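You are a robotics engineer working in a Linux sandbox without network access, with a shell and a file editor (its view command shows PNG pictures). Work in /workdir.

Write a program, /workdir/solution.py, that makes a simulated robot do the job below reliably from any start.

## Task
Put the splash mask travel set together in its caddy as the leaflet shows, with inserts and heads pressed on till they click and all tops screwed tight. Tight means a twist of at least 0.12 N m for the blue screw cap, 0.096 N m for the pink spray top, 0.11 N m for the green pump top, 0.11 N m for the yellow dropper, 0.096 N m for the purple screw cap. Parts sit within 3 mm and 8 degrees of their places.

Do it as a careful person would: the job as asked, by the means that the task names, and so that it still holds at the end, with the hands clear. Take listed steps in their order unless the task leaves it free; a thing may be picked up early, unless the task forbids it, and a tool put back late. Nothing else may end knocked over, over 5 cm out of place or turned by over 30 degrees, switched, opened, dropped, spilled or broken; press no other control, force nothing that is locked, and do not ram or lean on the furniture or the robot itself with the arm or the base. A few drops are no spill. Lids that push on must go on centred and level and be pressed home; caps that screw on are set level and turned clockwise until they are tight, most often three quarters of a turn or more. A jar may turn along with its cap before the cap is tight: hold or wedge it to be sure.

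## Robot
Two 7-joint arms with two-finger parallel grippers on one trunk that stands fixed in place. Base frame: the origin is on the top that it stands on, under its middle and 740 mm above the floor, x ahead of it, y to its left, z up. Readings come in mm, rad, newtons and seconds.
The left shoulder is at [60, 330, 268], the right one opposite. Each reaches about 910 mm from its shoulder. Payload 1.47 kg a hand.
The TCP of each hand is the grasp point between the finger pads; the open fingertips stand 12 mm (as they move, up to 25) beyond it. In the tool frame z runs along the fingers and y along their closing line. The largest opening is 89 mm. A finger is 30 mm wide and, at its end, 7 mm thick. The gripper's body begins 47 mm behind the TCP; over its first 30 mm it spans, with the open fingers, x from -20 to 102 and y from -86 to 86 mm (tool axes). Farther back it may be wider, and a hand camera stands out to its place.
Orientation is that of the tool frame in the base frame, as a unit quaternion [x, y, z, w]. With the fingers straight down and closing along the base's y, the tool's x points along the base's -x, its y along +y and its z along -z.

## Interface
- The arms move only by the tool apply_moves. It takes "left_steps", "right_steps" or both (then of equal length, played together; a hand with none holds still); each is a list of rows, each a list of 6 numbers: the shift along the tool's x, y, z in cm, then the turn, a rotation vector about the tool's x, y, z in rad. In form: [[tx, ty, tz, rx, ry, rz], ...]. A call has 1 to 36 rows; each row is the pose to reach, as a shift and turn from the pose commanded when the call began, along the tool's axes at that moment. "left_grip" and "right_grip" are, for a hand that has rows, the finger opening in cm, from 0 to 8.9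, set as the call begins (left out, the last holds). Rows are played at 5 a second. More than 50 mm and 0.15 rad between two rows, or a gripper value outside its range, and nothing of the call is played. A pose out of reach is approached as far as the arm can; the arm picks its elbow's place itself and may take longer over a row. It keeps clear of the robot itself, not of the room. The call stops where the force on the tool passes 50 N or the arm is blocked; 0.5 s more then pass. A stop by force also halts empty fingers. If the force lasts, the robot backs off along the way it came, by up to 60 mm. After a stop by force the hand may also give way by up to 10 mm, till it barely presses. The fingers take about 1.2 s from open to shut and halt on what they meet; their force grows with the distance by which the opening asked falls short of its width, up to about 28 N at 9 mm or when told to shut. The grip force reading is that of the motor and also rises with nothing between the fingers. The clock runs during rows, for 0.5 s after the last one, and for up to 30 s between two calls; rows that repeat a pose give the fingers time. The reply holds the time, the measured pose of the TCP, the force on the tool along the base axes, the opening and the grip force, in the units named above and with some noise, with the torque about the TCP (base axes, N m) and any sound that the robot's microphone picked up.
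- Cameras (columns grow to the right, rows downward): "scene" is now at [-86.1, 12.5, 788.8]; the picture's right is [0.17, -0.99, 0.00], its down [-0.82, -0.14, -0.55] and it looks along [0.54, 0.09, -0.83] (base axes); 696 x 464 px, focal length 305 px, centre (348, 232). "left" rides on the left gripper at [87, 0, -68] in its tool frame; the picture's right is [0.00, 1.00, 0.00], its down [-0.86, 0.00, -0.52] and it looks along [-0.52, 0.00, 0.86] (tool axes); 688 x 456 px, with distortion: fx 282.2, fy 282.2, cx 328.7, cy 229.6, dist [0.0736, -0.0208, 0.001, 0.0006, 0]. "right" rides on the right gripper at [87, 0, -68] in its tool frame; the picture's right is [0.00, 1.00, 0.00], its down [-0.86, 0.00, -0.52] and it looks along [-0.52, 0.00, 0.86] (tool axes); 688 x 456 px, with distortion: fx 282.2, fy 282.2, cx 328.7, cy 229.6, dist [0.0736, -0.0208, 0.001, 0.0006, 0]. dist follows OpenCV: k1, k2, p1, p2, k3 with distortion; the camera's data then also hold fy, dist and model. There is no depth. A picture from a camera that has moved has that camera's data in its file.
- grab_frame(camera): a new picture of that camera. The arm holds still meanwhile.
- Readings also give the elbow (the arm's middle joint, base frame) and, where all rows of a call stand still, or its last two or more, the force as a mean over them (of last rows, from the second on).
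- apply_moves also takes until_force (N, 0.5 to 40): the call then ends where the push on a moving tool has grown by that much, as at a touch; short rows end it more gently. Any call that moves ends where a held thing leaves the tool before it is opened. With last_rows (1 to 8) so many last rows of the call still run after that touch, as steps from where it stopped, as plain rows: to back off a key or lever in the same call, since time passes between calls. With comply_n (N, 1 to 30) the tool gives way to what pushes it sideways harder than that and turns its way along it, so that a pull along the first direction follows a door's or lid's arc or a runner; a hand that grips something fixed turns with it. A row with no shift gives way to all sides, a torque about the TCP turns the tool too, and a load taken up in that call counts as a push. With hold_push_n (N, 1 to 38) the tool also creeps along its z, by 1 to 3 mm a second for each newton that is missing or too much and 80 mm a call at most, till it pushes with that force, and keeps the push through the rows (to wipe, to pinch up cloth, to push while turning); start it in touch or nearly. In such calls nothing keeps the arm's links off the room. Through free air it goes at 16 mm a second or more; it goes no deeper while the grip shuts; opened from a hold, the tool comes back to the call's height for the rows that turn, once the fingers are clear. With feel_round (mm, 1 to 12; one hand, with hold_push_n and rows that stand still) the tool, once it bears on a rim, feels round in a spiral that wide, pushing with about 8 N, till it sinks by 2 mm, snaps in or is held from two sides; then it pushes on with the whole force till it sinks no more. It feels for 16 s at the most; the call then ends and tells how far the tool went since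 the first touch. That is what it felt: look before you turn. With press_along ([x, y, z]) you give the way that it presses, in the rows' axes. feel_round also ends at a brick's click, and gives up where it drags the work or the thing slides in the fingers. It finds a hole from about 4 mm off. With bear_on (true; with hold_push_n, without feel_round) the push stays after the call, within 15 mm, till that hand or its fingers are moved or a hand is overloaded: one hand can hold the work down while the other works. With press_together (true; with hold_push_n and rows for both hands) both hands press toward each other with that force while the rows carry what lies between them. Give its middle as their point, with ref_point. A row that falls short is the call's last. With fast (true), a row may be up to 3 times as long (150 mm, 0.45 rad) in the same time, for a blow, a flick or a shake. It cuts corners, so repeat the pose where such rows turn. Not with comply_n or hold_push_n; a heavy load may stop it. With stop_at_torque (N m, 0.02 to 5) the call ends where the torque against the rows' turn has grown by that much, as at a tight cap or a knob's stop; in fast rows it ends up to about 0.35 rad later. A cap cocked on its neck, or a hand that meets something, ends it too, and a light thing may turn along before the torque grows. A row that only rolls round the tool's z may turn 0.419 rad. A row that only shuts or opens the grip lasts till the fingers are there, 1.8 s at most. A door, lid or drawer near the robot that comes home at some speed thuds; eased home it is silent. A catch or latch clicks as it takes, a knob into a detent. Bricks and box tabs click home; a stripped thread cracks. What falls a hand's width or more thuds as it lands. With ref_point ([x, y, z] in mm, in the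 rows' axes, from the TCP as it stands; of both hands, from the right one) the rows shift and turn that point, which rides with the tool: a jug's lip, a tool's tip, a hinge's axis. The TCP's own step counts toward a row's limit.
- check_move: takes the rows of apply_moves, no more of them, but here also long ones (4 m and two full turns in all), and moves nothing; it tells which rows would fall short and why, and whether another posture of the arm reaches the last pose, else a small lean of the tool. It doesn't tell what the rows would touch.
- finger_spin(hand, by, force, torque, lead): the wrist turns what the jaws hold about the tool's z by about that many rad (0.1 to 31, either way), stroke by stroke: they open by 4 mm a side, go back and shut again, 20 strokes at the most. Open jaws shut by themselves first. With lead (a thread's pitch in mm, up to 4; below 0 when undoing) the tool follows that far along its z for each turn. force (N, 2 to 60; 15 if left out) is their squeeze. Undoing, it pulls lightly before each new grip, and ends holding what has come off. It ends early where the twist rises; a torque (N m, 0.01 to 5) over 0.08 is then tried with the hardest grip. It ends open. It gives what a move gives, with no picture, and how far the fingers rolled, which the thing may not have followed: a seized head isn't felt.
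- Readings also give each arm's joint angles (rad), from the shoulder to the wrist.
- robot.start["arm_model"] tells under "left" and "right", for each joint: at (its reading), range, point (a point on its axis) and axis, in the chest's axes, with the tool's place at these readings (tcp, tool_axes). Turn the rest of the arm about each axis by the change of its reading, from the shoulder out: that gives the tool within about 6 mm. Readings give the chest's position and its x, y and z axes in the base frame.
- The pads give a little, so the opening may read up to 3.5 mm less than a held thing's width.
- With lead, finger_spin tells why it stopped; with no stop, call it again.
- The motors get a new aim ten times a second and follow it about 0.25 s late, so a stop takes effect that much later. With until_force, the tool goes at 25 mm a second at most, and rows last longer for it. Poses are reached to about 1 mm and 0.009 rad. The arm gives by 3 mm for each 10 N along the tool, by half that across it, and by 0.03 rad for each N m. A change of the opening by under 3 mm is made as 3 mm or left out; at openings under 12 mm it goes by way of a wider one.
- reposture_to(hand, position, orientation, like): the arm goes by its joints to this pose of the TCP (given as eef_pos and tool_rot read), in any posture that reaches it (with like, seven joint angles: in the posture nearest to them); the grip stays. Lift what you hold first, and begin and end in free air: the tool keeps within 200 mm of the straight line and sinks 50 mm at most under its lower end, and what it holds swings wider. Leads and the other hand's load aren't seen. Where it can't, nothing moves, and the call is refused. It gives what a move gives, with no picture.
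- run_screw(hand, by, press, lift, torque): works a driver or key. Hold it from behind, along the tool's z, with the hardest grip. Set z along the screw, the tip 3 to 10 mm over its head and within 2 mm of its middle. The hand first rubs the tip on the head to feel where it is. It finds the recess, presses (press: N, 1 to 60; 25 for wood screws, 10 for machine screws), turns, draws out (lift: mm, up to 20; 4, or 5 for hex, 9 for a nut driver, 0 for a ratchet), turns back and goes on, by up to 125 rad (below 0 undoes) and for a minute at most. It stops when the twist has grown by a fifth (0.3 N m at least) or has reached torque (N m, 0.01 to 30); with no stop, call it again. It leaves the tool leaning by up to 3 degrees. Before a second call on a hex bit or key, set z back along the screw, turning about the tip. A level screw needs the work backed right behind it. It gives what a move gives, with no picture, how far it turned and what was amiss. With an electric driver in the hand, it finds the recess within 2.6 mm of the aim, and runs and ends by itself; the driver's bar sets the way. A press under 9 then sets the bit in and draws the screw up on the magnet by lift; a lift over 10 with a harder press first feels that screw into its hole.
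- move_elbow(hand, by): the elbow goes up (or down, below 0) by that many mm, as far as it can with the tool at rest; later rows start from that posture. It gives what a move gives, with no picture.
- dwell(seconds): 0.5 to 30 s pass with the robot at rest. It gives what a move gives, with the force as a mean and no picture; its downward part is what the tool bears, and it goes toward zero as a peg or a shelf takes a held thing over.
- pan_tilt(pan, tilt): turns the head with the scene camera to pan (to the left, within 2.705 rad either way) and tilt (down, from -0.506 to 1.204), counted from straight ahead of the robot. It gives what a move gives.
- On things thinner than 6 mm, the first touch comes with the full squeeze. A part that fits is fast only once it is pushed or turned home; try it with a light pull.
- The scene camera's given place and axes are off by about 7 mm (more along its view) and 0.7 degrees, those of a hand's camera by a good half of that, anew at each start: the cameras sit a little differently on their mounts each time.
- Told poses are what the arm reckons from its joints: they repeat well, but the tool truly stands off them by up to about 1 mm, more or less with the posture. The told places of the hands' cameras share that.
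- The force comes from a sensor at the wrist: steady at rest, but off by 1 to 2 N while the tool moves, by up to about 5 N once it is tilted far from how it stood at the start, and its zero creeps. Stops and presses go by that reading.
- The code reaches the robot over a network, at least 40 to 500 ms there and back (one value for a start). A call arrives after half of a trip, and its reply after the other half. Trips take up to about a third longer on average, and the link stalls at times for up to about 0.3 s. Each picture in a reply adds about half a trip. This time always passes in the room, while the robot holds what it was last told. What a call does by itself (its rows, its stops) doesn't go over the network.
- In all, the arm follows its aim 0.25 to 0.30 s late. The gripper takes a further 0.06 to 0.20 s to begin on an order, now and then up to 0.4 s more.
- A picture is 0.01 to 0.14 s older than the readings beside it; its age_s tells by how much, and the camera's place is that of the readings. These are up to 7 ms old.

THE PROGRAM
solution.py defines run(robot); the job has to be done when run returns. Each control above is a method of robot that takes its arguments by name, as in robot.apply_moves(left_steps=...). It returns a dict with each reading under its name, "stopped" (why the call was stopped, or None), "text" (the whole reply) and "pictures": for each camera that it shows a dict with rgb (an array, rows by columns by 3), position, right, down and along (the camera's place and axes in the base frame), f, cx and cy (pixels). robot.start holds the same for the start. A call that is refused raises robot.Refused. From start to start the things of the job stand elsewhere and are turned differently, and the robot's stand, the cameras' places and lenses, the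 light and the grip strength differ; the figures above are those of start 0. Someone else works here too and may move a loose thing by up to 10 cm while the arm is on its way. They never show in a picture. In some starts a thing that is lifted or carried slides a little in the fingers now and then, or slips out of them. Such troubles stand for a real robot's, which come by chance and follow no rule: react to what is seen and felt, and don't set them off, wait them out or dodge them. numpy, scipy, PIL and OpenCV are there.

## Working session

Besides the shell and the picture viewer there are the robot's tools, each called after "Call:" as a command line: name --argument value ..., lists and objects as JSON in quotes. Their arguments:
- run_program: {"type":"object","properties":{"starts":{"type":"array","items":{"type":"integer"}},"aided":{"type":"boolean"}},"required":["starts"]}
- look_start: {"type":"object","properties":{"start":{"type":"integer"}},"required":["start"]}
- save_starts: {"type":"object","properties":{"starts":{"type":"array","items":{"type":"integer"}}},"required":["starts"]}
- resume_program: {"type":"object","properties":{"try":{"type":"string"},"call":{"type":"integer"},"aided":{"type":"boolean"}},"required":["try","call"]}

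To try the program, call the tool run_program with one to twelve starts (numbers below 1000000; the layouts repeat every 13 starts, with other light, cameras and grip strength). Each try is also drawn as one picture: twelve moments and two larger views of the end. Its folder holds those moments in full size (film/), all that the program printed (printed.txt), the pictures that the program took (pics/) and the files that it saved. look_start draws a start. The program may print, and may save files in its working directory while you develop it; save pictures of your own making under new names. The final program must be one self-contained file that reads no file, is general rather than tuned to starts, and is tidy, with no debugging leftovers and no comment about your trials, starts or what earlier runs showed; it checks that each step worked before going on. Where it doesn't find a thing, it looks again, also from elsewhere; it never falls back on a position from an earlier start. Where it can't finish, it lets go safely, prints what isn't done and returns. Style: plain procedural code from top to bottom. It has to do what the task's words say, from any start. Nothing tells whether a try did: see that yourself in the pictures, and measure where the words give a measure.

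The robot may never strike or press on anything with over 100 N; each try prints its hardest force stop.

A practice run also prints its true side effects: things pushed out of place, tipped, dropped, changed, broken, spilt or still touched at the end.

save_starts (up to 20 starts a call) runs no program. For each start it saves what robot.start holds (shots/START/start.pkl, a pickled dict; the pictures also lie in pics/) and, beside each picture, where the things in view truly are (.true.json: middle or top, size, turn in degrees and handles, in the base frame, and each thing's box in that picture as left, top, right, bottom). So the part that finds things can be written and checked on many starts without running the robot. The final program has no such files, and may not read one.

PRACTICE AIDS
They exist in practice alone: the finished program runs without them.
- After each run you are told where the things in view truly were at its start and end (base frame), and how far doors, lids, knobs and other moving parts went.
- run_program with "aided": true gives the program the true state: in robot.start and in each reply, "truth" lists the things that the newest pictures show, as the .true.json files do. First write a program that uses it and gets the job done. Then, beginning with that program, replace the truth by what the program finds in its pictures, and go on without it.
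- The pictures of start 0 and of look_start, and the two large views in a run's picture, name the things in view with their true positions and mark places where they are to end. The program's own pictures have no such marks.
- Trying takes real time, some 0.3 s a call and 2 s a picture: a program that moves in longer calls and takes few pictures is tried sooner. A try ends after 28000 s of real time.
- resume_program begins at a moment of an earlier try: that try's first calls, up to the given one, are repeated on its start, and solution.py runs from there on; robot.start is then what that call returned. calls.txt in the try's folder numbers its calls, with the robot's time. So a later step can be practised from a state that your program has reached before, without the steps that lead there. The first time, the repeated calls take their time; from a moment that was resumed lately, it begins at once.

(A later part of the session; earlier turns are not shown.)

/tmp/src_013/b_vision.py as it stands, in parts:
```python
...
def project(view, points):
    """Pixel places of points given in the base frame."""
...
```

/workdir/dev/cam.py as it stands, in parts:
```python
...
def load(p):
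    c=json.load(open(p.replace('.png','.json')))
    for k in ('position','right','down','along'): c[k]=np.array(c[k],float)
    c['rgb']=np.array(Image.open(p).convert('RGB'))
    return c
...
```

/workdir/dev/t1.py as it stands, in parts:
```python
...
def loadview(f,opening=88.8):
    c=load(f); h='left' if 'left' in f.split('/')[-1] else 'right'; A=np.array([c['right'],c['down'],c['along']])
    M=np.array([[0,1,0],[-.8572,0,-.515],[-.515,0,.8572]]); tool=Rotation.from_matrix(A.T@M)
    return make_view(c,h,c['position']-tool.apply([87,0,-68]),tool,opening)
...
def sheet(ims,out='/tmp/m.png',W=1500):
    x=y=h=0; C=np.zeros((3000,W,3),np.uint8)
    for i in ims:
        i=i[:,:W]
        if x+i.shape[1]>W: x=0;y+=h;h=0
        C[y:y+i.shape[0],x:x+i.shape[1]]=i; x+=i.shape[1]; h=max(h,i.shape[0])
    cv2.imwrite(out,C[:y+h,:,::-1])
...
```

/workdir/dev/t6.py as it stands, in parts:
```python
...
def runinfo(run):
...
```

```bash
cd /workdir; grep -n "left the tool\|thud" runs/01[134]*/log.txt | grep -v "^runs/014.*dwel" | grep "left the tool" | cut -c1-260; echo; grep -h "> match\|=====\|> fit_caddy" runs/013_start13/log.txt | cut -c1-110 | tail -75
```

```text
runs/011_start1/log.txt:728:440 723.6 appl l [406.2, 281.1, 235.3] yaw-270.8 F [-0.2, -0.2, -0.2] Tz 0.02 op 0.0 j1 0.89  ['stopped in row 3 (left hand): the held thing left the tool; the comman']
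runs/013_start19/log.txt:99:48 92.5 appl r [501.9, -219.8, 214.3] yaw-180.1 F [-0.8, -0.1, -0.3] Tz 0.0 op 0.0 j1 0.72  ['): the held thing left the tool; the commanded pose is now the measured one']
runs/013_start20/log.txt:967:514 794.1 repo l [472.9, 35.6, 188.0] yaw-180.0 F [-4.9, -4.2, 2.3] Tz -0.03 op 0.0 j1 1.05  ['heard: thud', '): the held thing left the tool; the commanded pose is now the measured one']
runs/014_start25/log.txt:869:456 585.8 appl l [405.0, 383.2, 211.2] yaw-269.6 F [0.2, 0.1, 0.1] Tz 0.01 op 0.0 j1 0.76  ['): the held thing left the tool; the commanded pose is now the measured one']

  > match 0.5 [412.25  89.28  16.  ] [0.   0.   0.15]
===== pink bottle
  > match 0.75 [ 383.  -279.5    8. ] [0. 0. 0.]
  > match 0.85 [ 383.01 -279.25    8.  ] [0.   0.   0.17]
  > fit_caddy ((array([443.7 ,  40.31,   0.19]), np.float64(0.9130434782608695)), array([ 1.25,  3.76, -4.41, 
  > match 0.51 [412.41  28.78  16.  ] [0.   0.   0.15]
===== blue bottle
  > match 0.47 [ 503.  -150.5    8. ] [0. 0. 0.]
  > match 0.79 [ 503.53 -149.53    8.  ] [ 0.    0.   -0.16]
  > fit_caddy ((array([443.45,  40.15,   0.21]), np.float64(0.8304347826086956)), array([ 1.25,  3.76, -4.41, 
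  > match 0.53 [412.57 -34.72  16.  ] [0.   0.   0.15]
===== purple bottle
  > match 0.58 [ 383. -209.    8.] [0. 0. 0.]
  > match 0.05 [ 384.8  -210.61    8.  ] [0.   0.   0.24]
  > match 0.12 [ 365.3  -206.11    8.  ] [ 0.  0. 15.]
  > match 0.54 [ 326. -209.    8.] [ 0.  0. 15.]
  > match 0.78 [ 326.09 -208.66    8.  ] [ 0.    0.   19.48]
  > fit_caddy ((array([443.3 ,  40.07,   0.12]), np.float64(0.7054263565891473)), array([ 1.25,  3.76, -4.41, 
  > match 0.64 [474.41  27.44  16.  ] [0.   0.   0.15]
===== yellow bottle
  > match 0.84 [ 383. -140.    8.] [0. 0. 0.]
  > match 0.65 [ 383.1  -139.31    8.  ] [0.   0.   0.24]
  > fit_caddy ((array([443.65,  40.22,   0.28]), np.float64(0.6071428571428571)), array([ 1.25,  3.76, -4.41, 
  > match 0.48 [474.57 -34.56  16.  ] [0.   0.   0.15]
===== purple ball insert
  > match 0.78 [405.5 325.   64. ] [0. 0. 0.]
  > match 0.54 [403.55 324.52  64.  ] [0. 0. 0.]
  > fit_caddy ((array([442.86,  39.98,  -0.06]), np.float64(0.8114754098360656)), array([ 0.2 ,  4.7 ,  4.2 , 
===== yellow wiper
  > match 0.57 [404. 274.  64.] [0. 0. 0.]
  > match 0.75 [404.99 273.46  64.  ] [0. 0. 0.]
  > fit_caddy ((array([442.46,  40.12,   0.07]), np.float64(0.6885245901639344)), array([ 0.2 ,  4.7 ,  4.2 , 
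===== blue reducer
  > match 0.58 [405.5 221.5  64. ] [0. 0. 0.]
  > match 0.5 [405.06 222.29  64.  ] [0. 0. 0.]
  > fit_caddy ((array([443.29,  39.79,   0.07]), np.float64(0.7123893805309734)), array([ 0.2 ,  4.7 ,  4.2 , 
===== green pump top
  > match 0.77 [341.  272.5  64. ] [0. 0. 0.]
  > match 0.74 [340.73 273.36  64.  ] [0. 0. 0.]
  > fit_caddy ((array([443.18,  38.94,  -0.05]), np.float64(0.5633802816901409)), array([ 0.2 ,  4.7 ,  4.2 , 
===== pink spray top
  > match 0.91 [341.  221.5  64. ] [0. 0. 0.]
  > match 0.64 [339.61 221.16  64.  ] [0. 0. 0.]
  > fit_caddy ((array([443.28,  39.42,   0.  ]), np.float64(0.8202247191011236)), array([ 0.2 ,  4.7 ,  4.2 , 
===== purple screw cap
  > match 0.55 [509.  269.5   8. ] [0. 0. 0.]
  > match 0.58 [508.34 269.11   8.  ] [0. 0. 0.]
  > fit_caddy ((array([443.15,  39.66,  -0.04]), np.float64(0.577639751552795)), array([ 0.2 ,  4.7 ,  4.2 ,  
===== yellow dropper
  > match 0.72 [341. 325.  64.] [0. 0. 0.]
  > match 0.71 [340.79 325.26  64.  ] [0. 0. 0.]
  > fit_caddy ((array([443.24,  39.94,  -0.03]), np.float64(0.7703703703703704)), array([ 0.2 ,  4.7 ,  4.2 , 
===== blue screw cap
  > match 0.85 [507.5 209.5   8. ] [0. 0. 0.]
  > match 0.81 [508.2  209.07   8.  ] [0. 0. 0.]
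  > fit_caddy ((array([443.48,  39.57,   0.06]), np.float64(0.6879432624113475)), array([ 0.2 ,  4.7 ,  4.2 , 
===== white pump head
  > match 0.61 [507.5 389.5   8. ] [0. 0. 0.]
  > match 0.36 [507.98 389.16   8.  ] [0.   0.   0.35]
  > fit_caddy ((array([443.34,  39.54,   0.05]), np.float64(0.6782608695652174)), array([ 0.2 ,  4.7 ,  4.2 , 
  > match 0.29 [410.57  87.28 114.  ] [ 0.    0.   -0.06]
===== pink hood
  > match 0.87 [507.5 331.    8. ] [0. 0. 0.]
  > match 0.55 [506.73 329.16   8.  ] [0. 0. 0.]
  > fit_caddy ((array([443.22,  39.46,  -0.06]), np.float64(0.6782608695652174)), array([ 0.2 ,  4.7 ,  4.2 , 
===== spatula
  > match 0.82 [408.5 380.5  44. ] [ 0.  0. 90.]
  > match 0.48 [405.59 380.98  44.  ] [ 0.    0.   90.16]
  > fit_caddy ((array([443.5 ,  39.82,  -0.17]), np.float64(0.5660377358490566)), array([ 0.2 ,  4.7 ,  4.2 , 
  > match 0.66 [443.11 130.74  20.  ] [ 0.    0.   -0.06]
===== funnel
  > match 0.68 [341. 382.  44.] [0. 0. 0.]
  > match 0.68 [339.43 381.36  44.  ] [0. 0. 0.]
  > fit_caddy ((array([442.85,  39.59,  -0.13]), np.float64(0.4927536231884058)), array([ 0.2 ,  4.7 ,  4.2 , 
  > match 0.53 [474.06  88.71  20.  ] [ 0.    0.   -0.06]
```

```bash
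cd /workdir; sed -n 92,104p runs/013_start19/log.txt | cut -c1-230; echo; sed -n 958,972p runs/013_start20/log.txt | cut -c1-230; echo; sed -n 863,873p runs/014_start25/log.txt | cut -c1-230; echo;  sed -n 724,731p runs/011_start1/log.txt | cut -c1-230; echo; grep -h SLID runs/013*/log.txt runs/014*/log.txt | grep bottle | cut -c1-200 | sed 's/array//g; s/  */ /g' | head -30
```

```text
  > match 0.72 [ 503.72 -219.73    8.  ] [ 0.    0.   -0.17]
  > refine (array([ 502.41, -219.93,    8.  ]), array([ 0.  ,  0.  , -0.04]), 'true', ([503.0, -220.0, 51.0], 90.0, 0)) cpu0.1
45 87.0 appl r [502.4, -219.5, 121.5] yaw-180.1 F [-0.1, -0.1, -0.2] Tz 0.01 op 47.6 j1 0.74  
46 89.4 appl r [502.4, -219.8, 82.3] yaw-180.1 F [0.0, 0.4, -0.1] Tz 0.01 op 47.6 j1 0.71 {'until_force': 8} 
  > descend -0.2 cpu0.0
47 90.8 appl r [502.4, -219.6, 82.6] yaw-180.1 F [0.0, 0.1, 0.2] Tz 0.01 op 34.0 j1 0.71 {'right_grip': 0.0} 
   held green travel bottle [ 0.66  0.53 31.6 ] tilt 0 yaw 90.0
48 92.5 appl r [501.9, -219.8, 214.3] yaw-180.1 F [-0.8, -0.1, -0.3] Tz 0.0 op 0.0 j1 0.72  ['): the held thing left the tool; the commanded pose is now the measured one']
EV SLID 48 92.5 green travel bottle (array([ 0.66,  0.53, 31.6 ]), 0) -> [  2.1   -0.15 163.3 ] tilt 0 at [ 504. -219.   51.] op 0.0
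  > pick ('green bottle', None) cpu0.2
  > choose_yaws [179.96 179.89] cpu0.0
49 93.9 repo r [415.1, -219.5, 167.0] yaw-180.1 F [-0.3, -0.2, -0.1] Tz 0.01 op 0.0 j1 0.76  
      J right [0.759, -0.274, -0.445, 2.484, -0.145, 0.911, 0.419]

  > match 0.55 [506.98 229.82   8.  ] [0. 0. 0.]
  > refine (array([506.47, 230.22,   8.  ]), array([0., 0., 0.]), 'true', ([508.0, 230.0, 21.0], 90.0, 0)) cpu0.0
510 787.5 appl l [506.1, 229.7, 61.9] yaw-179.9 F [0.1, 0.0, 0.2] Tz 0.0 op 36.7 j1 0.70  
511 789.4 appl l [506.7, 229.6, 39.6] yaw-179.9 F [-0.1, -0.2, 0.4] Tz 0.0 op 36.7 j1 0.68 {'until_force': 8} 
  > descend -0.4 cpu0.0
512 791.0 appl l [506.8, 229.7, 39.9] yaw-179.9 F [-0.3, -0.1, 0.2] Tz -0.01 op 22.8 j1 0.68 {'left_grip': 0.0} 
   held pink spray hood [ 1.2  -0.26 18.9 ] tilt 0 yaw 90.0
513 792.6 appl l [505.6, 230.4, 181.8] yaw-179.9 F [-0.3, -0.2, 0.3] Tz 0.0 op 22.8 j1 0.72  
  > pick ('pink hood', 180) cpu0.3
514 794.1 repo l [472.9, 35.6, 188.0] yaw-180.0 F [-4.9, -4.2, 2.3] Tz -0.03 op 0.0 j1 1.05  ['heard: thud', '): the held thing left the tool; the commanded pose is now the measured one']
      J left [1.054, 0.18, -0.463, 1.96, 0.098, 1.023, 0.548]
EV SLID 514 794.1 pink spray hood (array([ 1.2 , -0.26, 18.9 ]), 0) -> [ 99.77 -15.74 167.57] tilt 90 at [572.  51.  20.] op 0.0
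  > fit_part ('pink hood', False) cpu0.0
  > choose_yaws [180 180] cpu0.0
515 795.8 repo l [418.6, 230.6, 175.2] yaw-179.9 F [-0.3, 0.1, 0.2] Tz -0.01 op 0.0 j1 0.75  ['heard: thud, thud']

  > refine (array([404.62, 383.06,  44.  ]), array([ 0.  ,  0.  , 90.34]), 'true', ([407.0, 382.0, 84.0], 90.0, 2)) cpu0.0
453 581.4 appl l [404.1, 383.3, 151.7] yaw-269.6 F [0.1, -0.2, 0.0] Tz 0.0 op 18.0 j1 0.80  
454 583.1 appl l [404.0, 382.7, 128.5] yaw-269.6 F [0.2, 0.0, 0.0] Tz 0.01 op 18.0 j1 0.83 {'until_force': 8} 
  > descend -0.2 cpu0.0
455 584.5 appl l [404.2, 382.7, 128.5] yaw-269.6 F [0.1, -0.1, 0.0] Tz 0.01 op 3.9 j1 0.83 {'left_grip': 0.0} 
   held cream spatula [ 0.7  0.2 44.5] tilt 0 yaw 90.0
456 585.8 appl l [405.0, 383.2, 211.2] yaw-269.6 F [0.2, 0.1, 0.1] Tz 0.01 op 0.0 j1 0.76  ['): the held thing left the tool; the commanded pose is now the measured one']
EV SLID 456 585.8 cream spatula (array([ 0.7,  0.2, 44.5]), 0) -> [  0.02   0.54 127.2 ] tilt 1 at [405. 383.  84.] op 0.0
  > pick ('spatula', None) cpu0.2
  > choose_yaws [ 90.34 179.93] cpu0.0
457 587.0 repo l [404.6, 470.7, 166.7] yaw-269.5 F [0.0, -0.1, -0.3] Tz 0.01 op 0.0 j1 0.78  

437 719.5 appl l [407.0, 282.6, 132.2] yaw-271.3 F [-0.3, 0.1, -0.3] Tz 0.03 op 18.0 j1 0.93 {'until_force': 8} 
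438 720.5 appl l [406.7, 281.6, 129.2] yaw-270.8 F [-0.2, 0.2, 0.0] Tz 0.02 op 18.0 j1 0.94 {'until_force': 8} 
439 722.1 appl l [406.7, 281.6, 129.1] yaw-270.8 F [-0.1, 0.2, 0.1] Tz 0.03 op 4.0 j1 0.94 {'left_grip': 0.0} 
   held cream spatula [-0.39  0.58 45.1 ] tilt 0 yaw 90.0
440 723.6 appl l [406.2, 281.1, 235.3] yaw-270.8 F [-0.2, -0.2, -0.2] Tz 0.02 op 0.0 j1 0.89  ['stopped in row 3 (left hand): the held thing left the tool; the comman']
EV SLID 440 723.6 cream spatula (array([-0.39,  0.58, 45.1 ]), 0) -> [ -1.28   3.22 151.3 ] tilt 4 at [403. 282.  84.] op 0.0
  > pick ('spatula', np.float64(179.89321352490632)) cpu0.2
441 726.6 repo l [443.0, 28.1, 235.7] yaw-180.2 F [-0.1, 0.1, -0.1] Tz 0.03 op 0.0 j1 0.89  

EV SLID 47 82.9 green travel bottle (([-0.4 , 0.53, 32. ]), 1) -> [-0.1 -0.16 35.5 ] tilt 0 at [ 503. -219. 181.] op 34.0
EV SLID 68 111.7 pink travel bottle (([ 0.26, -0.26, 31.8 ]), 1) -> [ 0.54 -0.17 36.1 ] tilt 0 at [413. 27. 85.] op 34.0
EV SLID 151 211.7 yellow travel bottle (([ 0.72, 0. , 21.2 ]), 0) -> [ 0.2 -0.34 18.4 ] tilt 0 at [474. -34. 49.] op 34.0
EV SLID 86 150.3 blue travel bottle (([-0.63, 0. , 34.4 ]), 0) -> [-0.95 0.35 38.6 ] tilt 0 at [ 411. -135. 184.] op 34.0
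EV SLID 85 127.7 blue travel bottle (([ 0.2 , 0.24, 34.3 ]), 0) -> [-0.1 0.45 38.5 ] tilt 0 at [412. -36. 184.] op 33.8
EV SLID 48 92.5 green travel bottle (([ 0.66, 0.53, 31.6 ]), 0) -> [ 2.1 -0.15 163.3 ] tilt 0 at [ 504. -219. 51.] op 0.0
EV SLID 49 93.9 green travel bottle (([ 2.1 , -0.15, 163.3 ]), 0) -> [ 88.9 -0.45 116. ] tilt 0 at [ 504. -219. 51.] op 0.0
EV SLID 95 160.2 blue travel bottle (([ 1.1 , 0.21, 35. ]), 0) -> [ 1.2 -0.69 42.4 ] tilt 1 at [ 503. -150. 180.] op 34.0
EV SLID 66 121.9 pink travel bottle (([ 0.1, -0. , 32.1]), 0) -> [-0.3 0.4 36.5] tilt 2 at [ 382. -380. 180.] op 34.0
EV SLID 67 123.8 pink travel bottle (([-0.3, 0.4, 36.5]), 2) -> [ 0.14 -0.4 40.7 ] tilt 1 at [412. -72. 176.] op 34.0
EV SLID 70 127.6 pink travel bottle (([ 0.14, -0.4 , 40.7 ]), 1) -> [ 0.22 0.3 45.4 ] tilt 1 at [413. -74. 59.] op 34.0
EV SLID 131 201.3 pink travel bottle (([ 0.22, 0.3 , 45.4 ]), 1) -> [-1.23 -0.6 43.41] tilt 3 at [ 382. -380. 52.] op 34.0
EV SLID 189 269.7 pink travel bottle (([-1.23, -0.6 , 43.41]), 3) -> [-3.21 -0.4 44.61] tilt 0 at [ 381. -378. 51.] op 42.3
EV SLID 50 87.9 green travel bottle (([ 0.3 , 0.56, 31.4 ]), 1) -> [ 74.88 44.6 191.5 ] tilt 90 at [526. -91. 25.] op 48.5
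EV SLID 66 113.3 pink travel bottle (([ 0.9 , -0.16, 31.4 ]), 0) -> [ 54.09 133.15 191.31] tilt 90 at [ 463. -159. 25.] op 48.5
EV SLID 49 97.2 green travel bottle (([-0.76, -0.3 , 31.7 ]), 0) -> [ 19.63 139.57 174. ] tilt 129 at [ 444. -191. 43.] op 47.9
EV SLID 83 147.2 blue travel bottle (([-0.9 , -0.67, 34.9 ]), 0) -> [ 60.81 199.79 198.02] tilt 90 at [ 473. -336. 25.] op 47.9
EV SLID 67 105.1 pink travel bottle (([-0.1, -0.1, 31.7]), 1) -> [ -4.42 108.42 191.53] tilt 90 at [ 389. -280. 25.] op 48.4
EV SLID 103 180.3 purple travel bottle (([-0.14, 0. , 21.2 ]), 0) -> [-0.45 -0.7 24.6 ] tilt 0 at [ 383. -210. 172.] op 34.0
EV SLID 127 215.8 yellow travel bottle (([-0.84, -0.56, 21.7 ]), 0) -> [-27.97 83.54 171.7 ] tilt 90 at [ 398. -176. 25.] op 48.0
EV SLID 48 87.0 green travel bottle (([ 0.46, 0. , 31.4 ]), 0) -> [-0.62 -0.01 42.3 ] tilt 3 at [ 502. -220. 175.] op 33.9
EV SLID 192 243.3 green travel bottle (([ 0.06, 0.03, 31.6 ]), 0) -> [-0.33 -0.13 34.8 ] tilt 0 at [412. 89. 82.] op 33.9
EV SLID 210 267.0 pink travel bottle (([-0.46, -0.73, 31.7 ]), 1) -> [ -8.14 138.28 192.43] tilt 90 at [ 385. -311. 25.] op 48.3
EV SLID 67 106.4 pink travel bottle (([-0.2 , -0.04, 32.2 ]), 0) -> [ 67.37 41.69 190.75] tilt 90 at [ 470. -211. 25.] op 48.3
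EV SLID 121 170.7 yellow travel bottle (([-0.3, -0. , 21.7]), 0) -> [-79.63 65.8 172.23] tilt 90 at [ 377. -221. 25.] op 48.3
```

```bash
cd /workdir; python3 - <<'E'
import json,glob
f=sorted(glob.glob('shots/0/pics/*true.json'))
for g in f:
    d=json.load(open(g)); print(g, type(d))
    for t in (d if isinstance(d,list) else d.get('things',d)): print('  ',str(t)[:170])
    break
import pickle
for s in range(13):
    st=pickle.load(open(f'shots/{s}/start.pkl','rb')); print(s, st['left_eef_pos'], st['left_joint angles'][:2], st['right_eef_pos'], st['right_joint angles'][:3], st['right_elbow'])
E
cat runs/013_start20/printed.txt | head -20; grep -h "DROP" runs/014*/log.txt | sed "s/'handles.*//; s/'box.*//" | awk '{$1="";print}' | sed -E "s/\{'name': '[a-z ]*',//; s/'size': \[[^]]*\],//; s/'centre'://" | cut -c1-130 | sort | head -80
```

```text
shots/0/pics/000_left.true.json <class 'dict'>
   {'name': 'blue travel bottle', 'centre': [503.0, -150.0, 54.0], 'size': [34.0, 34.0, 92.0], 'yaw': 90.0, 'tilt': 0, 'foot_top_z': [8.0, 100.0], 'box': [-21, 215, 62, 265]
   {'name': 'pink travel bottle', 'centre': [383.0, -280.0, 51.0], 'size': [34.0, 34.0, 86.0], 'yaw': 90.0, 'tilt': 0, 'foot_top_z': [8.0, 94.0]}
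   {'name': 'green travel bottle', 'centre': [503.0, -220.0, 51.0], 'size': [34.0, 34.0, 86.0], 'yaw': 90.0, 'tilt': 0, 'foot_top_z': [8.0, 94.0], 'box': [-33, 215, 11, 259]
   {'name': 'yellow travel bottle', 'centre': [383.0, -140.0, 41.0], 'size': [34.0, 34.0, 66.0], 'yaw': 90.0, 'tilt': 0, 'foot_top_z': [8.0, 74.0], 'box': [-33, 136, 26, 173
   {'name': 'purple travel bottle', 'centre': [383.0, -210.0, 41.0], 'size': [34.0, 34.0, 66.0], 'yaw': 90.0, 'tilt': 0, 'foot_top_z': [8.0, 74.0]}
   {'name': 'small funnel', 'centre': [341.0, 382.0, 69.0], 'size': [38.0, 38.0, 50.0], 'yaw': 90.0, 'tilt': 0, 'foot_top_z': [44.0, 94.0], 'box': [380, 111, 417, 149]}
   {'name': 'cream spatula', 'centre': [407.0, 382.0, 84.0], 'size': [12.0, 4.0, 80.0], 'yaw': 90.0, 'tilt': 2, 'foot_top_z': [44.0, 124.0], 'box': [383, 175, 403, 200]}
   {'name': 'blue flow reducer', 'centre': [405.0, 222.0, 64.0], 'size': [23.0, 23.0, 16.0], 'yaw': 90.0, 'tilt': 0, 'foot_top_z': [56.0, 72.0], 'box': [258, 169, 276, 188]}
   {'name': 'yellow dropper wiper', 'centre': [405.0, 274.0, 64.0], 'size': [20.0, 20.0, 16.0], 'yaw': 90.0, 'tilt': 0, 'foot_top_z': [56.0, 72.0], 'box': [299, 170, 314, 18
   {'name': 'purple ball insert', 'centre': [405.0, 326.0, 67.0], 'size': [18.0, 18.0, 22.0], 'yaw': 90.0, 'tilt': 0, 'foot_top_z': [56.0, 78.0], 'box': [339, 171, 353, 186]
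   {'name': 'blue screw cap', 'centre': [508.0, 210.0, 22.0], 'size': [32.0, 32.0, 27.0], 'yaw': 90.0, 'tilt': 0, 'foot_top_z': [8.0, 35.0], 'box': [261, 215, 284, 241]}
   {'name': 'pink spray top', 'centre': [341.0, 222.0, 60.0], 'size': [28.0, 28.0, 87.0], 'yaw': 90.0, 'tilt': 0, 'foot_top_z': [16.0, 103.0], 'box': [245, 114, 273, 143]}
   {'name': 'green pump top', 'centre': [341.0, 274.0, 58.0], 'size': [30.0, 30.0, 83.0], 'yaw': 90.0, 'tilt': 0, 'foot_top_z': [16.0, 99.0], 'box': [290, 113, 317, 144]}
   {'name': 'yellow dropper', 'centre': [341.0, 326.0, 73.0], 'size': [29.0, 29.0, 90.0], 'yaw': 90.0, 'tilt': 0, 'foot_top_z': [28.0, 118.0], 'box': [335, 113, 361, 145]}
   {'name': 'purple screw cap', 'centre': [508.0, 270.0, 25.0], 'size': [27.0, 27.0, 33.0], 'yaw': 90.0, 'tilt': 0, 'foot_top_z': [8.0, 41.0], 'box': [300, 217, 318, 241]}
   {'name': 'pink spray hood', 'centre': [508.0, 330.0, 21.0], 'size': [23.0, 23.0, 26.0], 'yaw': 90.0, 'tilt': 0, 'foot_top_z': [8.0, 34.0], 'box': [338, 218, 353, 238]}
0 [351.5, 301.7, 354.5] [0.386, -0.639] [665.3, -329.8, 216.1] [0.812, 0.932, -1.358] [263.9, -190.1, 434.0]
1 [355.9, 162.8, 355.2] [0.885, -0.489] [377.1, -103.9, 314.4] [0.942, -0.314, -0.276] [45.9, -373.0, 561.9]
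2 [331.2, 322.7, 364.2] [1.11, -0.946] [664.8, -330.8, 215.6] [-0.684, 0.693, 0.997] [250.1, -428.2, 475.0]
3 [349.6, 303.3, 353.4] [1.038, -0.827] [549.7, -330.3, 216.1] [1.85, -0.857, -1.464] [169.8, -525.0, 464.2]
4 [405.4, 347.3, 312.6] [0.949, -0.674] [549.6, -330.3, 312.6] [1.833, -0.641, -1.422] [153.9, -480.1, 508.0]
5 [391.5, 437.5, 273.7] [1.002, -0.923] [433.7, -329.8, 273.1] [0.983, -0.543, -0.806] [25.1, -450.9, 538.0]
6 [355.9, 354.6, 358.1] [1.223, -1.005] [665.3, -330.3, 216.2] [-0.794, 0.874, 1.281] [260.0, -462.0, 445.0]
7 [464.9, 225.3, 281.4] [1.78, -0.777] [378.9, -100.5, 291.1] [0.866, -0.297, -0.213] [45.1, -364.9, 563.1]
8 [369.4, 278.0, 327.2] [0.801, -0.649] [665.0, -329.8, 216.1] [-0.745, 0.771, 1.134] [254.0, -444.0, 463.0]
9 [469.4, 266.5, 277.2] [1.332, -0.447] [434.6, -158.7, 300.2] [1.449, -0.377, -0.867] [89.9, -411.0, 552.8]
10 [405.8, 313.3, 274.3] [0.805, -0.567] [497.9, -27.0, 274.3] [0.145, 0.213, 0.515] [162.0, -289.1, 545.1]
11 [387.6, 367.1, 315.9] [1.033, -0.829] [665.3, -329.9, 216.2] [0.639, 0.653, -0.913] [248.0, -242.0, 481.0]
12 [345.3, 308.5, 363.9] [1.25, -0.948] [665.2, -329.9, 216.3] [0.607, 0.627, -0.855] [246.9, -249.0, 485.3]
Not done: pink hood, spatula, funnel
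 blue bottle f0.71 at [ 439. -169.] ->   [473.0, -336.0, 25.0],  'yaw': -144.0, 'tilt': 90, 'foot_top_z': [8.0, 42.0]}
 blue reducer f0.47 at [408. 103.] ->   [376.0, 178.0, 19.0],  'yaw': 137.0, 'tilt': 68, 'foot_top_z': [1.0, 37.0]}
 blue reducer f0.49 at [407. -4.] ->   [421.0, 83.0, 16.0],  'yaw': 116.0, 'tilt': 0, 'foot_top_z': [8.0, 24.0]}
 blue reducer f0.49 at [409. 96.] ->   [411.0, 80.0, 27.0],  'yaw': 155.0, 'tilt': 83, 'foot_top_z': [12.0, 42.0]}
 blue reducer f0.59 at [408. 70.] ->   [417.0, 61.0, 51.0],  'yaw': 47.0, 'tilt': 90, 'foot_top_z': [37.0, 66.0]}
 blue reducer f0.88 at [411. -3.] ->   [418.0, -2.0, 51.0],  'yaw': 49.0, 'tilt': 68, 'foot_top_z': [34.0, 68.0]}
 blue reducer f0.96 at [ 413. -126.] ->   [409.0, -68.0, 27.0],  'yaw': 107.0, 'tilt': 68, 'foot_top_z': [12.0, 42.0]}
 blue screw cap f0.09 at [498. 87.] ->   [499.0, 91.0, 22.0],  'yaw': 90.0, 'tilt': 0, 'foot_top_z': [8.0, 35.0]}
 blue screw cap f0.10 at [497. 185.] ->   [557.0, 188.0, 24.0],  'yaw': -85.0, 'tilt': 90, 'foot_top_z': [2.0, 46.0]}
 blue screw cap f0.29 at [480. 140.] ->   [506.0, 194.0, 24.0],  'yaw': -64.0, 'tilt': 90, 'foot_top_z': [2.0, 46.0]}
 blue screw cap f0.31 at [479. 35.] ->   [535.0, 71.0, 24.0],  'yaw': -58.0, 'tilt': 90, 'foot_top_z': [6.0, 42.0]}
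 blue screw cap f0.48 at [462. 90.] ->   [463.0, 98.0, 56.0],  'yaw': 49.0, 'tilt': 88, 'foot_top_z': [36.0, 76.0]}
 blue screw cap f0.69 at [446. 36.] ->   [527.0, 120.0, 24.0],  'yaw': -14.0, 'tilt': 90, 'foot_top_z': [3.0, 45.0]}
 funnel f0.31 at [382. 291.] ->   [409.0, 271.0, 77.0],  'yaw': 69.0, 'tilt': 70, 'foot_top_z': [43.0, 110.0]}
 funnel f0.44 at [398. 154.] ->   [409.0, 133.0, 77.0],  'yaw': 62.0, 'tilt': 70, 'foot_top_z': [44.0, 109.0]}
 funnel f0.54 at [412. 226.] ->   [433.0, 175.0, 33.0],  'yaw': -54.0, 'tilt': 180, 'foot_top_z': [8.0, 58.0]}
 funnel f0.72 at [435. 173.] ->   [445.0, 184.0, 27.0],  'yaw': 61.0, 'tilt': 51, 'foot_top_z': [-7.0, 60.0]}
 funnel f0.95 at [468. 5.] ->   [470.0, 19.0, 53.0],  'yaw': 56.0, 'tilt': 70, 'foot_top_z': [22.0, 83.0]}
 green bottle f0.37 at [ 469. -104.] ->   [526.0, -91.0, 25.0],  'yaw': 86.0, 'tilt': 90, 'foot_top_z': [8.0, 42.0]}
 green bottle f0.69 at [ 441. -109.] ->   [444.0, -191.0, 43.0],  'yaw': -90.0, 'tilt': 129, 'foot_top_z': [3.0, 84.0]}
 green pump top f0.22 at [356. 235.] ->   [352.0, 167.0, 39.0],  'yaw': -110.0, 'tilt': 135, 'foot_top_z': [-3.0, 80.0]}
 green pump top f0.28 at [362. 223.] ->   [379.0, 164.0, 59.0],  'yaw': -17.0, 'tilt': 101, 'foot_top_z': [34.0, 85.0]}
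 green pump top f0.41 at [369. 98.] ->   [420.0, -21.0, 43.0],  'yaw': -87.0, 'tilt': 127, 'foot_top_z': [2.0, 83.0]}
 green pump top f0.57 at [382. 69.] ->   [296.0, -89.0, 23.0],  'yaw': -95.0, 'tilt': 90, 'foot_top_z': [5.0, 40.0]}
 green pump top f0.65 at [386. 155.] ->   [378.0, 177.0, 49.0],  'yaw': 89.0, 'tilt': 13, 'foot_top_z': [4.0, 94.0]}
 green pump top f0.88 at [404. 111.] ->   [364.0, 141.0, 23.0],  'yaw': -32.0, 'tilt': 90, 'foot_top_z': [2.0, 44.0]}
 pink bottle f0.16 at [ 388. -232.] ->   [385.0, -311.0, 25.0],  'yaw': -100.0, 'tilt': 90, 'foot_top_z': [8.0, 42.0]}
 pink bottle f0.17 at [ 388. -230.] ->   [389.0, -280.0, 25.0],  'yaw': -88.0, 'tilt': 90, 'foot_top_z': [8.0, 42.0]}
 pink bottle f0.49 at [ 397. -229.] ->   [470.0, -211.0, 25.0],  'yaw': 80.0, 'tilt': 90, 'foot_top_z': [8.0, 42.0]}
 pink bottle f0.63 at [401. -85.] ->   [463.0, -159.0, 25.0],  'yaw': -7.0, 'tilt': 90, 'foot_top_z': [8.0, 42.0]}
 pink hood f0.10 at [498. 300.] ->   [509.0, 231.0, 20.0],  'yaw': -177.0, 'tilt': 90, 'foot_top_z': [3.0, 36.0]}
 pink hood f0.17 at [492. 279.] ->   [496.0, 317.0, 20.0],  'yaw': -3.0, 'tilt': 90, 'foot_top_z': [7.0, 32.0]}
 pink hood f0.47 at [461. 87.] ->   [454.0, 95.0, 21.0],  'yaw': -82.0, 'tilt': 180, 'foot_top_z': [8.0, 34.0]}
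 pink hood f0.50 at [461. 179.] ->   [466.0, 162.0, 21.0],  'yaw': -95.0, 'tilt': 180, 'foot_top_z': [8.0, 34.0]}
 pink hood f0.57 at [455. 58.] ->   [460.0, 76.0, 21.0],  'yaw': 91.0, 'tilt': 0, 'foot_top_z': [8.0, 34.0]}
 pink hood f0.80 at [430. 88.] ->   [452.0, 169.0, 20.0],  'yaw': -43.0, 'tilt': 90, 'foot_top_z': [4.0, 35.0]}
 pink spray top f0.03 at [344. 115.] ->   [338.0, 9.0, 22.0],  'yaw': -2.0, 'tilt': 90, 'foot_top_z': [5.0, 38.0]}
 pink spray top f0.08 at [347. 206.] ->   [337.0, 134.0, 29.0],  'yaw': -124.0, 'tilt': 110, 'foot_top_z': [-2.0, 59.0]}
 pink spray top f0.17 at [353. 190.] ->   [363.0, 141.0, 22.0],  'yaw': 107.0, 'tilt': 89, 'foot_top_z': [1.0, 42.0]}
 pink spray top f0.25 at [357. 73.] ->   [381.0, 12.0, 54.0],  'yaw': 19.0, 'tilt': 90, 'foot_top_z': [37.0, 70.0]}
 pink spray top f0.27 at [360. 171.] ->   [400.0, 127.0, 61.0],  'yaw': 77.0, 'tilt': 110, 'foot_top_z': [30.0, 91.0]}
 pink spray top f0.29 at [361. 166.] ->   [278.0, 37.0, 22.0],  'yaw': 166.0, 'tilt': 90, 'foot_top_z': [2.0, 42.0]}
 purple ball insert f0.10 at [413. 294.] ->   [405.0, 325.0, 70.0],  'yaw': -47.0, 'tilt': 105, 'foot_top_z': [54.0, 85.0]}
 purple ball insert f0.20 at [419. 267.] ->   [480.0, 248.0, 17.0],  'yaw': 54.0, 'tilt': 90, 'foot_top_z': [7.0, 27.0]}
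 purple ball insert f0.23 at [421. 259.] ->   [459.0, 284.0, 17.0],  'yaw': 109.0, 'tilt': 90, 'foot_top_z': [5.0, 29.0]}
 purple ball insert f0.42 at [433. 203.] ->   [459.0, 199.0, 17.0],  'yaw': 90.0, 'tilt': 90, 'foot_top_z': [4.0, 30.0]}
 purple ball insert f0.52 at [442. 70.] ->   [443.0, 91.0, 17.0],  'yaw': -75.0, 'tilt': 133, 'foot_top_z': [2.0, 33.0]}
 purple ball insert f0.78 at [457. -7.] ->   [443.0, 65.0, 18.0],  'yaw': 78.0, 'tilt': 68, 'foot_top_z': [5.0, 31.0]}
 purple screw cap f0.54 at [488. 139.] ->   [478.0, 201.0, 22.0],  'yaw': 18.0, 'tilt': 90, 'foot_top_z': [3.0, 41.0]}
 purple screw cap f0.61 at [488. 21.] ->   [492.0, -22.0, 57.0],  'yaw': -90.0, 'tilt': 180, 'foot_top_z': [40.0, 73.0]}
 purple screw cap f0.66 at [485. 111.] ->   [475.0, 117.0, 54.0],  'yaw': 13.0, 'tilt': 90, 'foot_top_z': [37.0, 70.0]}
 purple screw cap f0.84 at [478. -34.] ->   [470.0, -24.0, 53.0],  'yaw': -16.0, 'tilt': 90, 'foot_top_z': [37.0, 70.0]}
 purple screw cap f0.91 at [478. 48.] ->   [482.0, 73.0, 57.0],  'yaw': 91.0, 'tilt': 0, 'foot_top_z': [40.0, 73.0]}
 purple screw cap f0.93 at [477. 45.] ->   [548.0, 172.0, 22.0],  'yaw': -75.0, 'tilt': 90, 'foot_top_z': [3.0, 40.0]}
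 spatula f0.14 at [411. 246.] ->   [447.0, 256.0, 42.0],  'yaw': 86.0, 'tilt': 144, 'foot_top_z': [8.0, 75.0]}
 spatula f0.19 at [413. 335.] ->   [445.0, 359.0, 42.0],  'yaw': 90.0, 'tilt': 146, 'foot_top_z': [8.0, 76.0]}
 spatula f0.40 at [419. 182.] ->   [468.0, 146.0, 10.0],  'yaw': 88.0, 'tilt': 90, 'foot_top_z': [8.0, 12.0]}
 spatula f0.43 at [420. 275.] ->   [468.0, 327.0, 10.0],  'yaw': 106.0, 'tilt': 90, 'foot_top_z': [8.0, 12.0]}
 spatula f0.58 at [427. 238.] ->   [478.0, 261.0, 10.0],  'yaw': 75.0, 'tilt': 90, 'foot_top_z': [8.0, 12.0]}
 white pump head f0.23 at [487. 219.] -> None
 white pump head f0.29 at [480. 303.] -> None
 white pump head f0.32 at [476. 293.] ->   [515.0, 390.0, 17.0],  'yaw': 90.0, 'tilt': 0, 'foot_top_z': [8.0, 25.0]}
 white pump head f0.32 at [478. 295.] -> None
 white pump head f0.66 at [443. 91.] ->   [515.0, 290.0, 17.0],  'yaw': 90.0, 'tilt': 0, 'foot_top_z': [8.0, 25.0]}
 white pump head f0.85 at [427. 132.] -> None
 yellow bottle f0.03 at [ 386. -137.] ->   [398.0, -176.0, 25.0],  'yaw': -99.0, 'tilt': 90, 'foot_top_z': [8.0, 42.0]}
 yellow bottle f0.39 at [ 418. -200.] ->   [377.0, -221.0, 25.0],  'yaw': 152.0, 'tilt': 90, 'foot_top_z': [8.0, 42.0]}
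 yellow dropper f0.00 at [342. 225.] ->   [339.0, 239.0, 96.0],  'yaw': 89.0, 'tilt': 19, 'foot_top_z': [48.0, 144.0]}
 yellow dropper f0.29 at [379. 220.] ->   [397.0, 167.0, 22.0],  'yaw': 105.0, 'tilt': 90, 'foot_top_z': [2.0, 43.0]}
 yellow dropper f0.43 at [397. 71.] ->   [455.0, 10.0, 55.0],  'yaw': 144.0, 'tilt': 90, 'foot_top_z': [35.0, 74.0]}
 yellow dropper f0.87 at [456. 12.] ->   [432.0, 49.0, 55.0],  'yaw': -9.0, 'tilt': 90, 'foot_top_z': [35.0, 74.0]}
 yellow dropper f0.88 at [458. 9.] ->   [431.0, 18.0, 55.0],  'yaw': 57.0, 'tilt': 108, 'foot_top_z': [24.0, 86.0]}
 yellow dropper f0.94 at [467. -14.] ->   [416.0, 27.0, 45.0],  'yaw': 70.0, 'tilt': 87, 'foot_top_z': [23.0, 68.0]}
 yellow wiper f0.12 at [412. 137.] ->   [459.0, 88.0, 18.0],  'yaw': 38.0, 'tilt': 90, 'foot_top_z': [6.0, 30.0]}
 yellow wiper f0.70 at [453. 59.] ->   [457.0, 52.0, 50.0],  'yaw': 4.0, 'tilt': 90, 'foot_top_z': [37.0, 62.0]}
 yellow wiper f0.72 at [455. 51.] ->   [454.0, 67.0, 48.0],  'yaw': -74.0, 'tilt': 180, 'foot_top_z': [40.0, 56.0]}
 yellow wiper f0.74 at [455. 45.] ->   [444.0, 25.0, 50.0],  'yaw': 23.0, 'tilt': 90, 'foot_top_z': [37.0, 62.0]}
 yellow wiper f0.78 at [460. -68.] ->   [466.0, -140.0, 26.0],  'yaw': -170.0, 'tilt': 90, 'foot_top_z': [13.0, 40.0]}
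 yellow wiper f0.94 at [471. -18.] ->   [475.0, -2.0, 48.0],  'yaw': 108.0, 'tilt': 0, 'foot_top_z': [40.0, 56.0]}
```

```bash
cd /workdir; grep -h "nozzle_turn" runs/013*/log.txt | tr '\n' ' '; echo; sed -n '/===== white pump head/,/===== pink hood/p' runs/013_start20/log.txt | grep -v "J left\|off aim" | cut -c1-200 | sed 's/array//g; s/  */ /g'; cd dev; cat > t11.py <<'E'
from t6 import *
ims=[]
for run in ('013_start13','013_start14','013_start17'):
    pics,cal=runinfo(run); dy=cal['left'][1]-40
    for p in pics:
        if p['name']=='spatula':
            v=loadview(p['f'],p['op']); 
            for c in ([405,382+dy,90],[443,131+dy,65]):
                uv=project(v,np.array([c],float))[0].astype(int)
                if np.linalg.norm(v['tcp'][:2]-c[:2])<100: 
                    im=v['rgb'][max(uv[1]-80,0):uv[1]+70,max(uv[0]-60,0):uv[0]+60].astype(np.uint8); ims.append(cv2.resize(im,None,fx=2.5,fy=2.5,interpolation=cv2.INTER_CUBIC))
sheet(ims[:10])
E
python3 t11.py
```

```text
  > nozzle_turn -5.3 cpu0.1   > nozzle_turn -0.7 cpu0.0   > nozzle_turn 2.0 cpu0.0   > nozzle_turn 6.6 cpu0.1   > nozzle_turn 4.4 cpu0.0   > nozzle_turn 2.9 cpu0.1   > nozzle_turn -2.6 cpu0.0   > nozzle_turn 2.2 cpu0.0 
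===== white pump head
 > choose_yaws [180. 180.02] cpu0.0
483 754.2 repo l [419.0, 290.9, 171.0] yaw-180.1 F [-0.2, 0.1, 0.4] Tz 0.0 op 40.0 j1 0.75 
484 755.6 appl l [419.2, 290.8, 171.1] yaw-180.1 F [-0.1, -0.1, 0.4] Tz 0.01 op 54.1 j1 0.75 {'left_grip': 5.4} 
485 PIC {'camera': 'left'}
 > match 0.61 [507.5 290.5 8. ] [0. 0. 0.]
 > refine (([507.03, 289.94, 8. ]), ([0. , 0. , 0.42]), 'true', ([515.0, 290.0, 17.0], 90.0, 0)) cpu0.0
 > choose_yaws [180.42 180.02] cpu0.0
486 757.7 repo l [507.3, 290.4, 170.9] yaw-179.4 F [-0.3, -0.1, 0.3] Tz 0.0 op 54.1 j1 0.80 
487 759.1 appl l [507.6, 289.9, 59.1] yaw-179.4 F [-0.3, -0.1, 0.3] Tz -0.01 op 32.0 j1 0.72 {'left_grip': 3.2} 
488 PIC {'camera': 'left'}
 > match 0.48 [507.03 289.94 8. ] [0. 0. 0.42]
 > refine (([507. , 290.07, 8. ]), ([0. , 0. , 0.14]), 'true', ([515.0, 290.0, 17.0], 90.0, 0)) cpu0.0
489 760.6 appl l [506.8, 290.2, 53.5] yaw-179.9 F [-0.3, 0.1, 0.5] Tz 0.0 op 32.0 j1 0.71 
490 762.2 appl l [506.9, 290.2, 38.2] yaw-179.9 F [-0.2, -0.2, 0.2] Tz 0.0 op 32.0 j1 0.69 {'until_force': 8} 
 > descend 0.1 cpu0.0
491 763.8 appl l [506.8, 290.2, 38.2] yaw-179.9 F [-0.2, -0.3, 0.1] Tz 0.0 op 18.0 j1 0.69 {'left_grip': 0.0} 
 held white pump head [ 8.24 0.13 21.18] tilt 0 yaw 91.0
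492 765.5 appl l [506.7, 290.3, 175.8] yaw-179.9 F [-0.1, -0.1, 0.1] Tz -0.01 op 17.7 j1 0.76 
EV SLID 492 765.5 white pump head (([ 8.24, 0.13, 21.18]), 0) -> [ 8.35 -1.77 20.78] tilt 0 at [515. 292. 155.] op 17.7
 > pick ('white pump head', np.float64(180.01564954342757)) cpu0.2
493 PIC {'camera': 'left'}
 > refine (([506.7 , 290.3 , 145.59]), ([0. , 0. , 2.37]), 'true', ([515.0, 292.0, 155.0], 100.0, 0)) cpu0.0
 > nozzle_turn 2.2 cpu0.0
494 768.5 repo l [411.8, -8.9, 176.7] yaw-182.2 F [-0.2, 0.0, 0.3] Tz -0.01 op 17.7 j1 1.05 
495 PIC {'camera': 'left'}
 > fit_caddy ((([441.62, -59.79, -0.09]), np.float64(0.6608695652173913)), ([-2.75, 3.21, 6.07, 0.02, -0.01, -0.51, -0.06, 0.02])) cpu0.0
496 770.9 appl l [410.8, -11.3, 161.4] yaw-182.2 F [-0.1, -0.2, 0.2] Tz 0.0 op 17.7 j1 1.04 
497 772.5 appl l [411.4, -11.3, 145.5] yaw-182.1 F [-0.7, 0.3, 4.2] Tz -0.01 op 17.7 j1 1.12 {'until_force': 8} 
 > descend 2.4 cpu0.0
 > lower True cpu0.0
498 774.4 appl l [412.2, -12.1, 144.3] yaw-181.9 F [-2.6, 2.2, 14.2] Tz 0.05 op 17.7 j1 1.12 {'hold_push_n': 15} ['heard: snap']
499 775.4 appl l [411.3, -10.9, 144.5] yaw-182.1 F [0.3, -0.3, 2.2] Tz 0.0 op 17.7 j1 1.12 
500 776.8 appl l [410.7, -10.6, 142.6] yaw-182.2 F [-0.2, 0.0, 0.1] Tz 0.0 op 26.0 j1 1.11 {'left_grip': 2.6} 
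501 777.8 appl l [410.8, -10.9, 162.4] yaw-182.2 F [-0.2, 0.0, -0.1] Tz 0.0 op 26.0 j1 1.11 
502 PIC {'camera': 'left'}
 > match 0.33 [410.71 -10.84 114. ] [0. 0. 0.02]
 > refine (([410.13, -10.55, 114. ]), ([0. , 0. , 8.18]), 'true', ([418.0, -10.0, 123.0], 99.0, 0)) cpu0.0
 > fit_part ('white pump head', True) cpu0.2
===== pink hood
```

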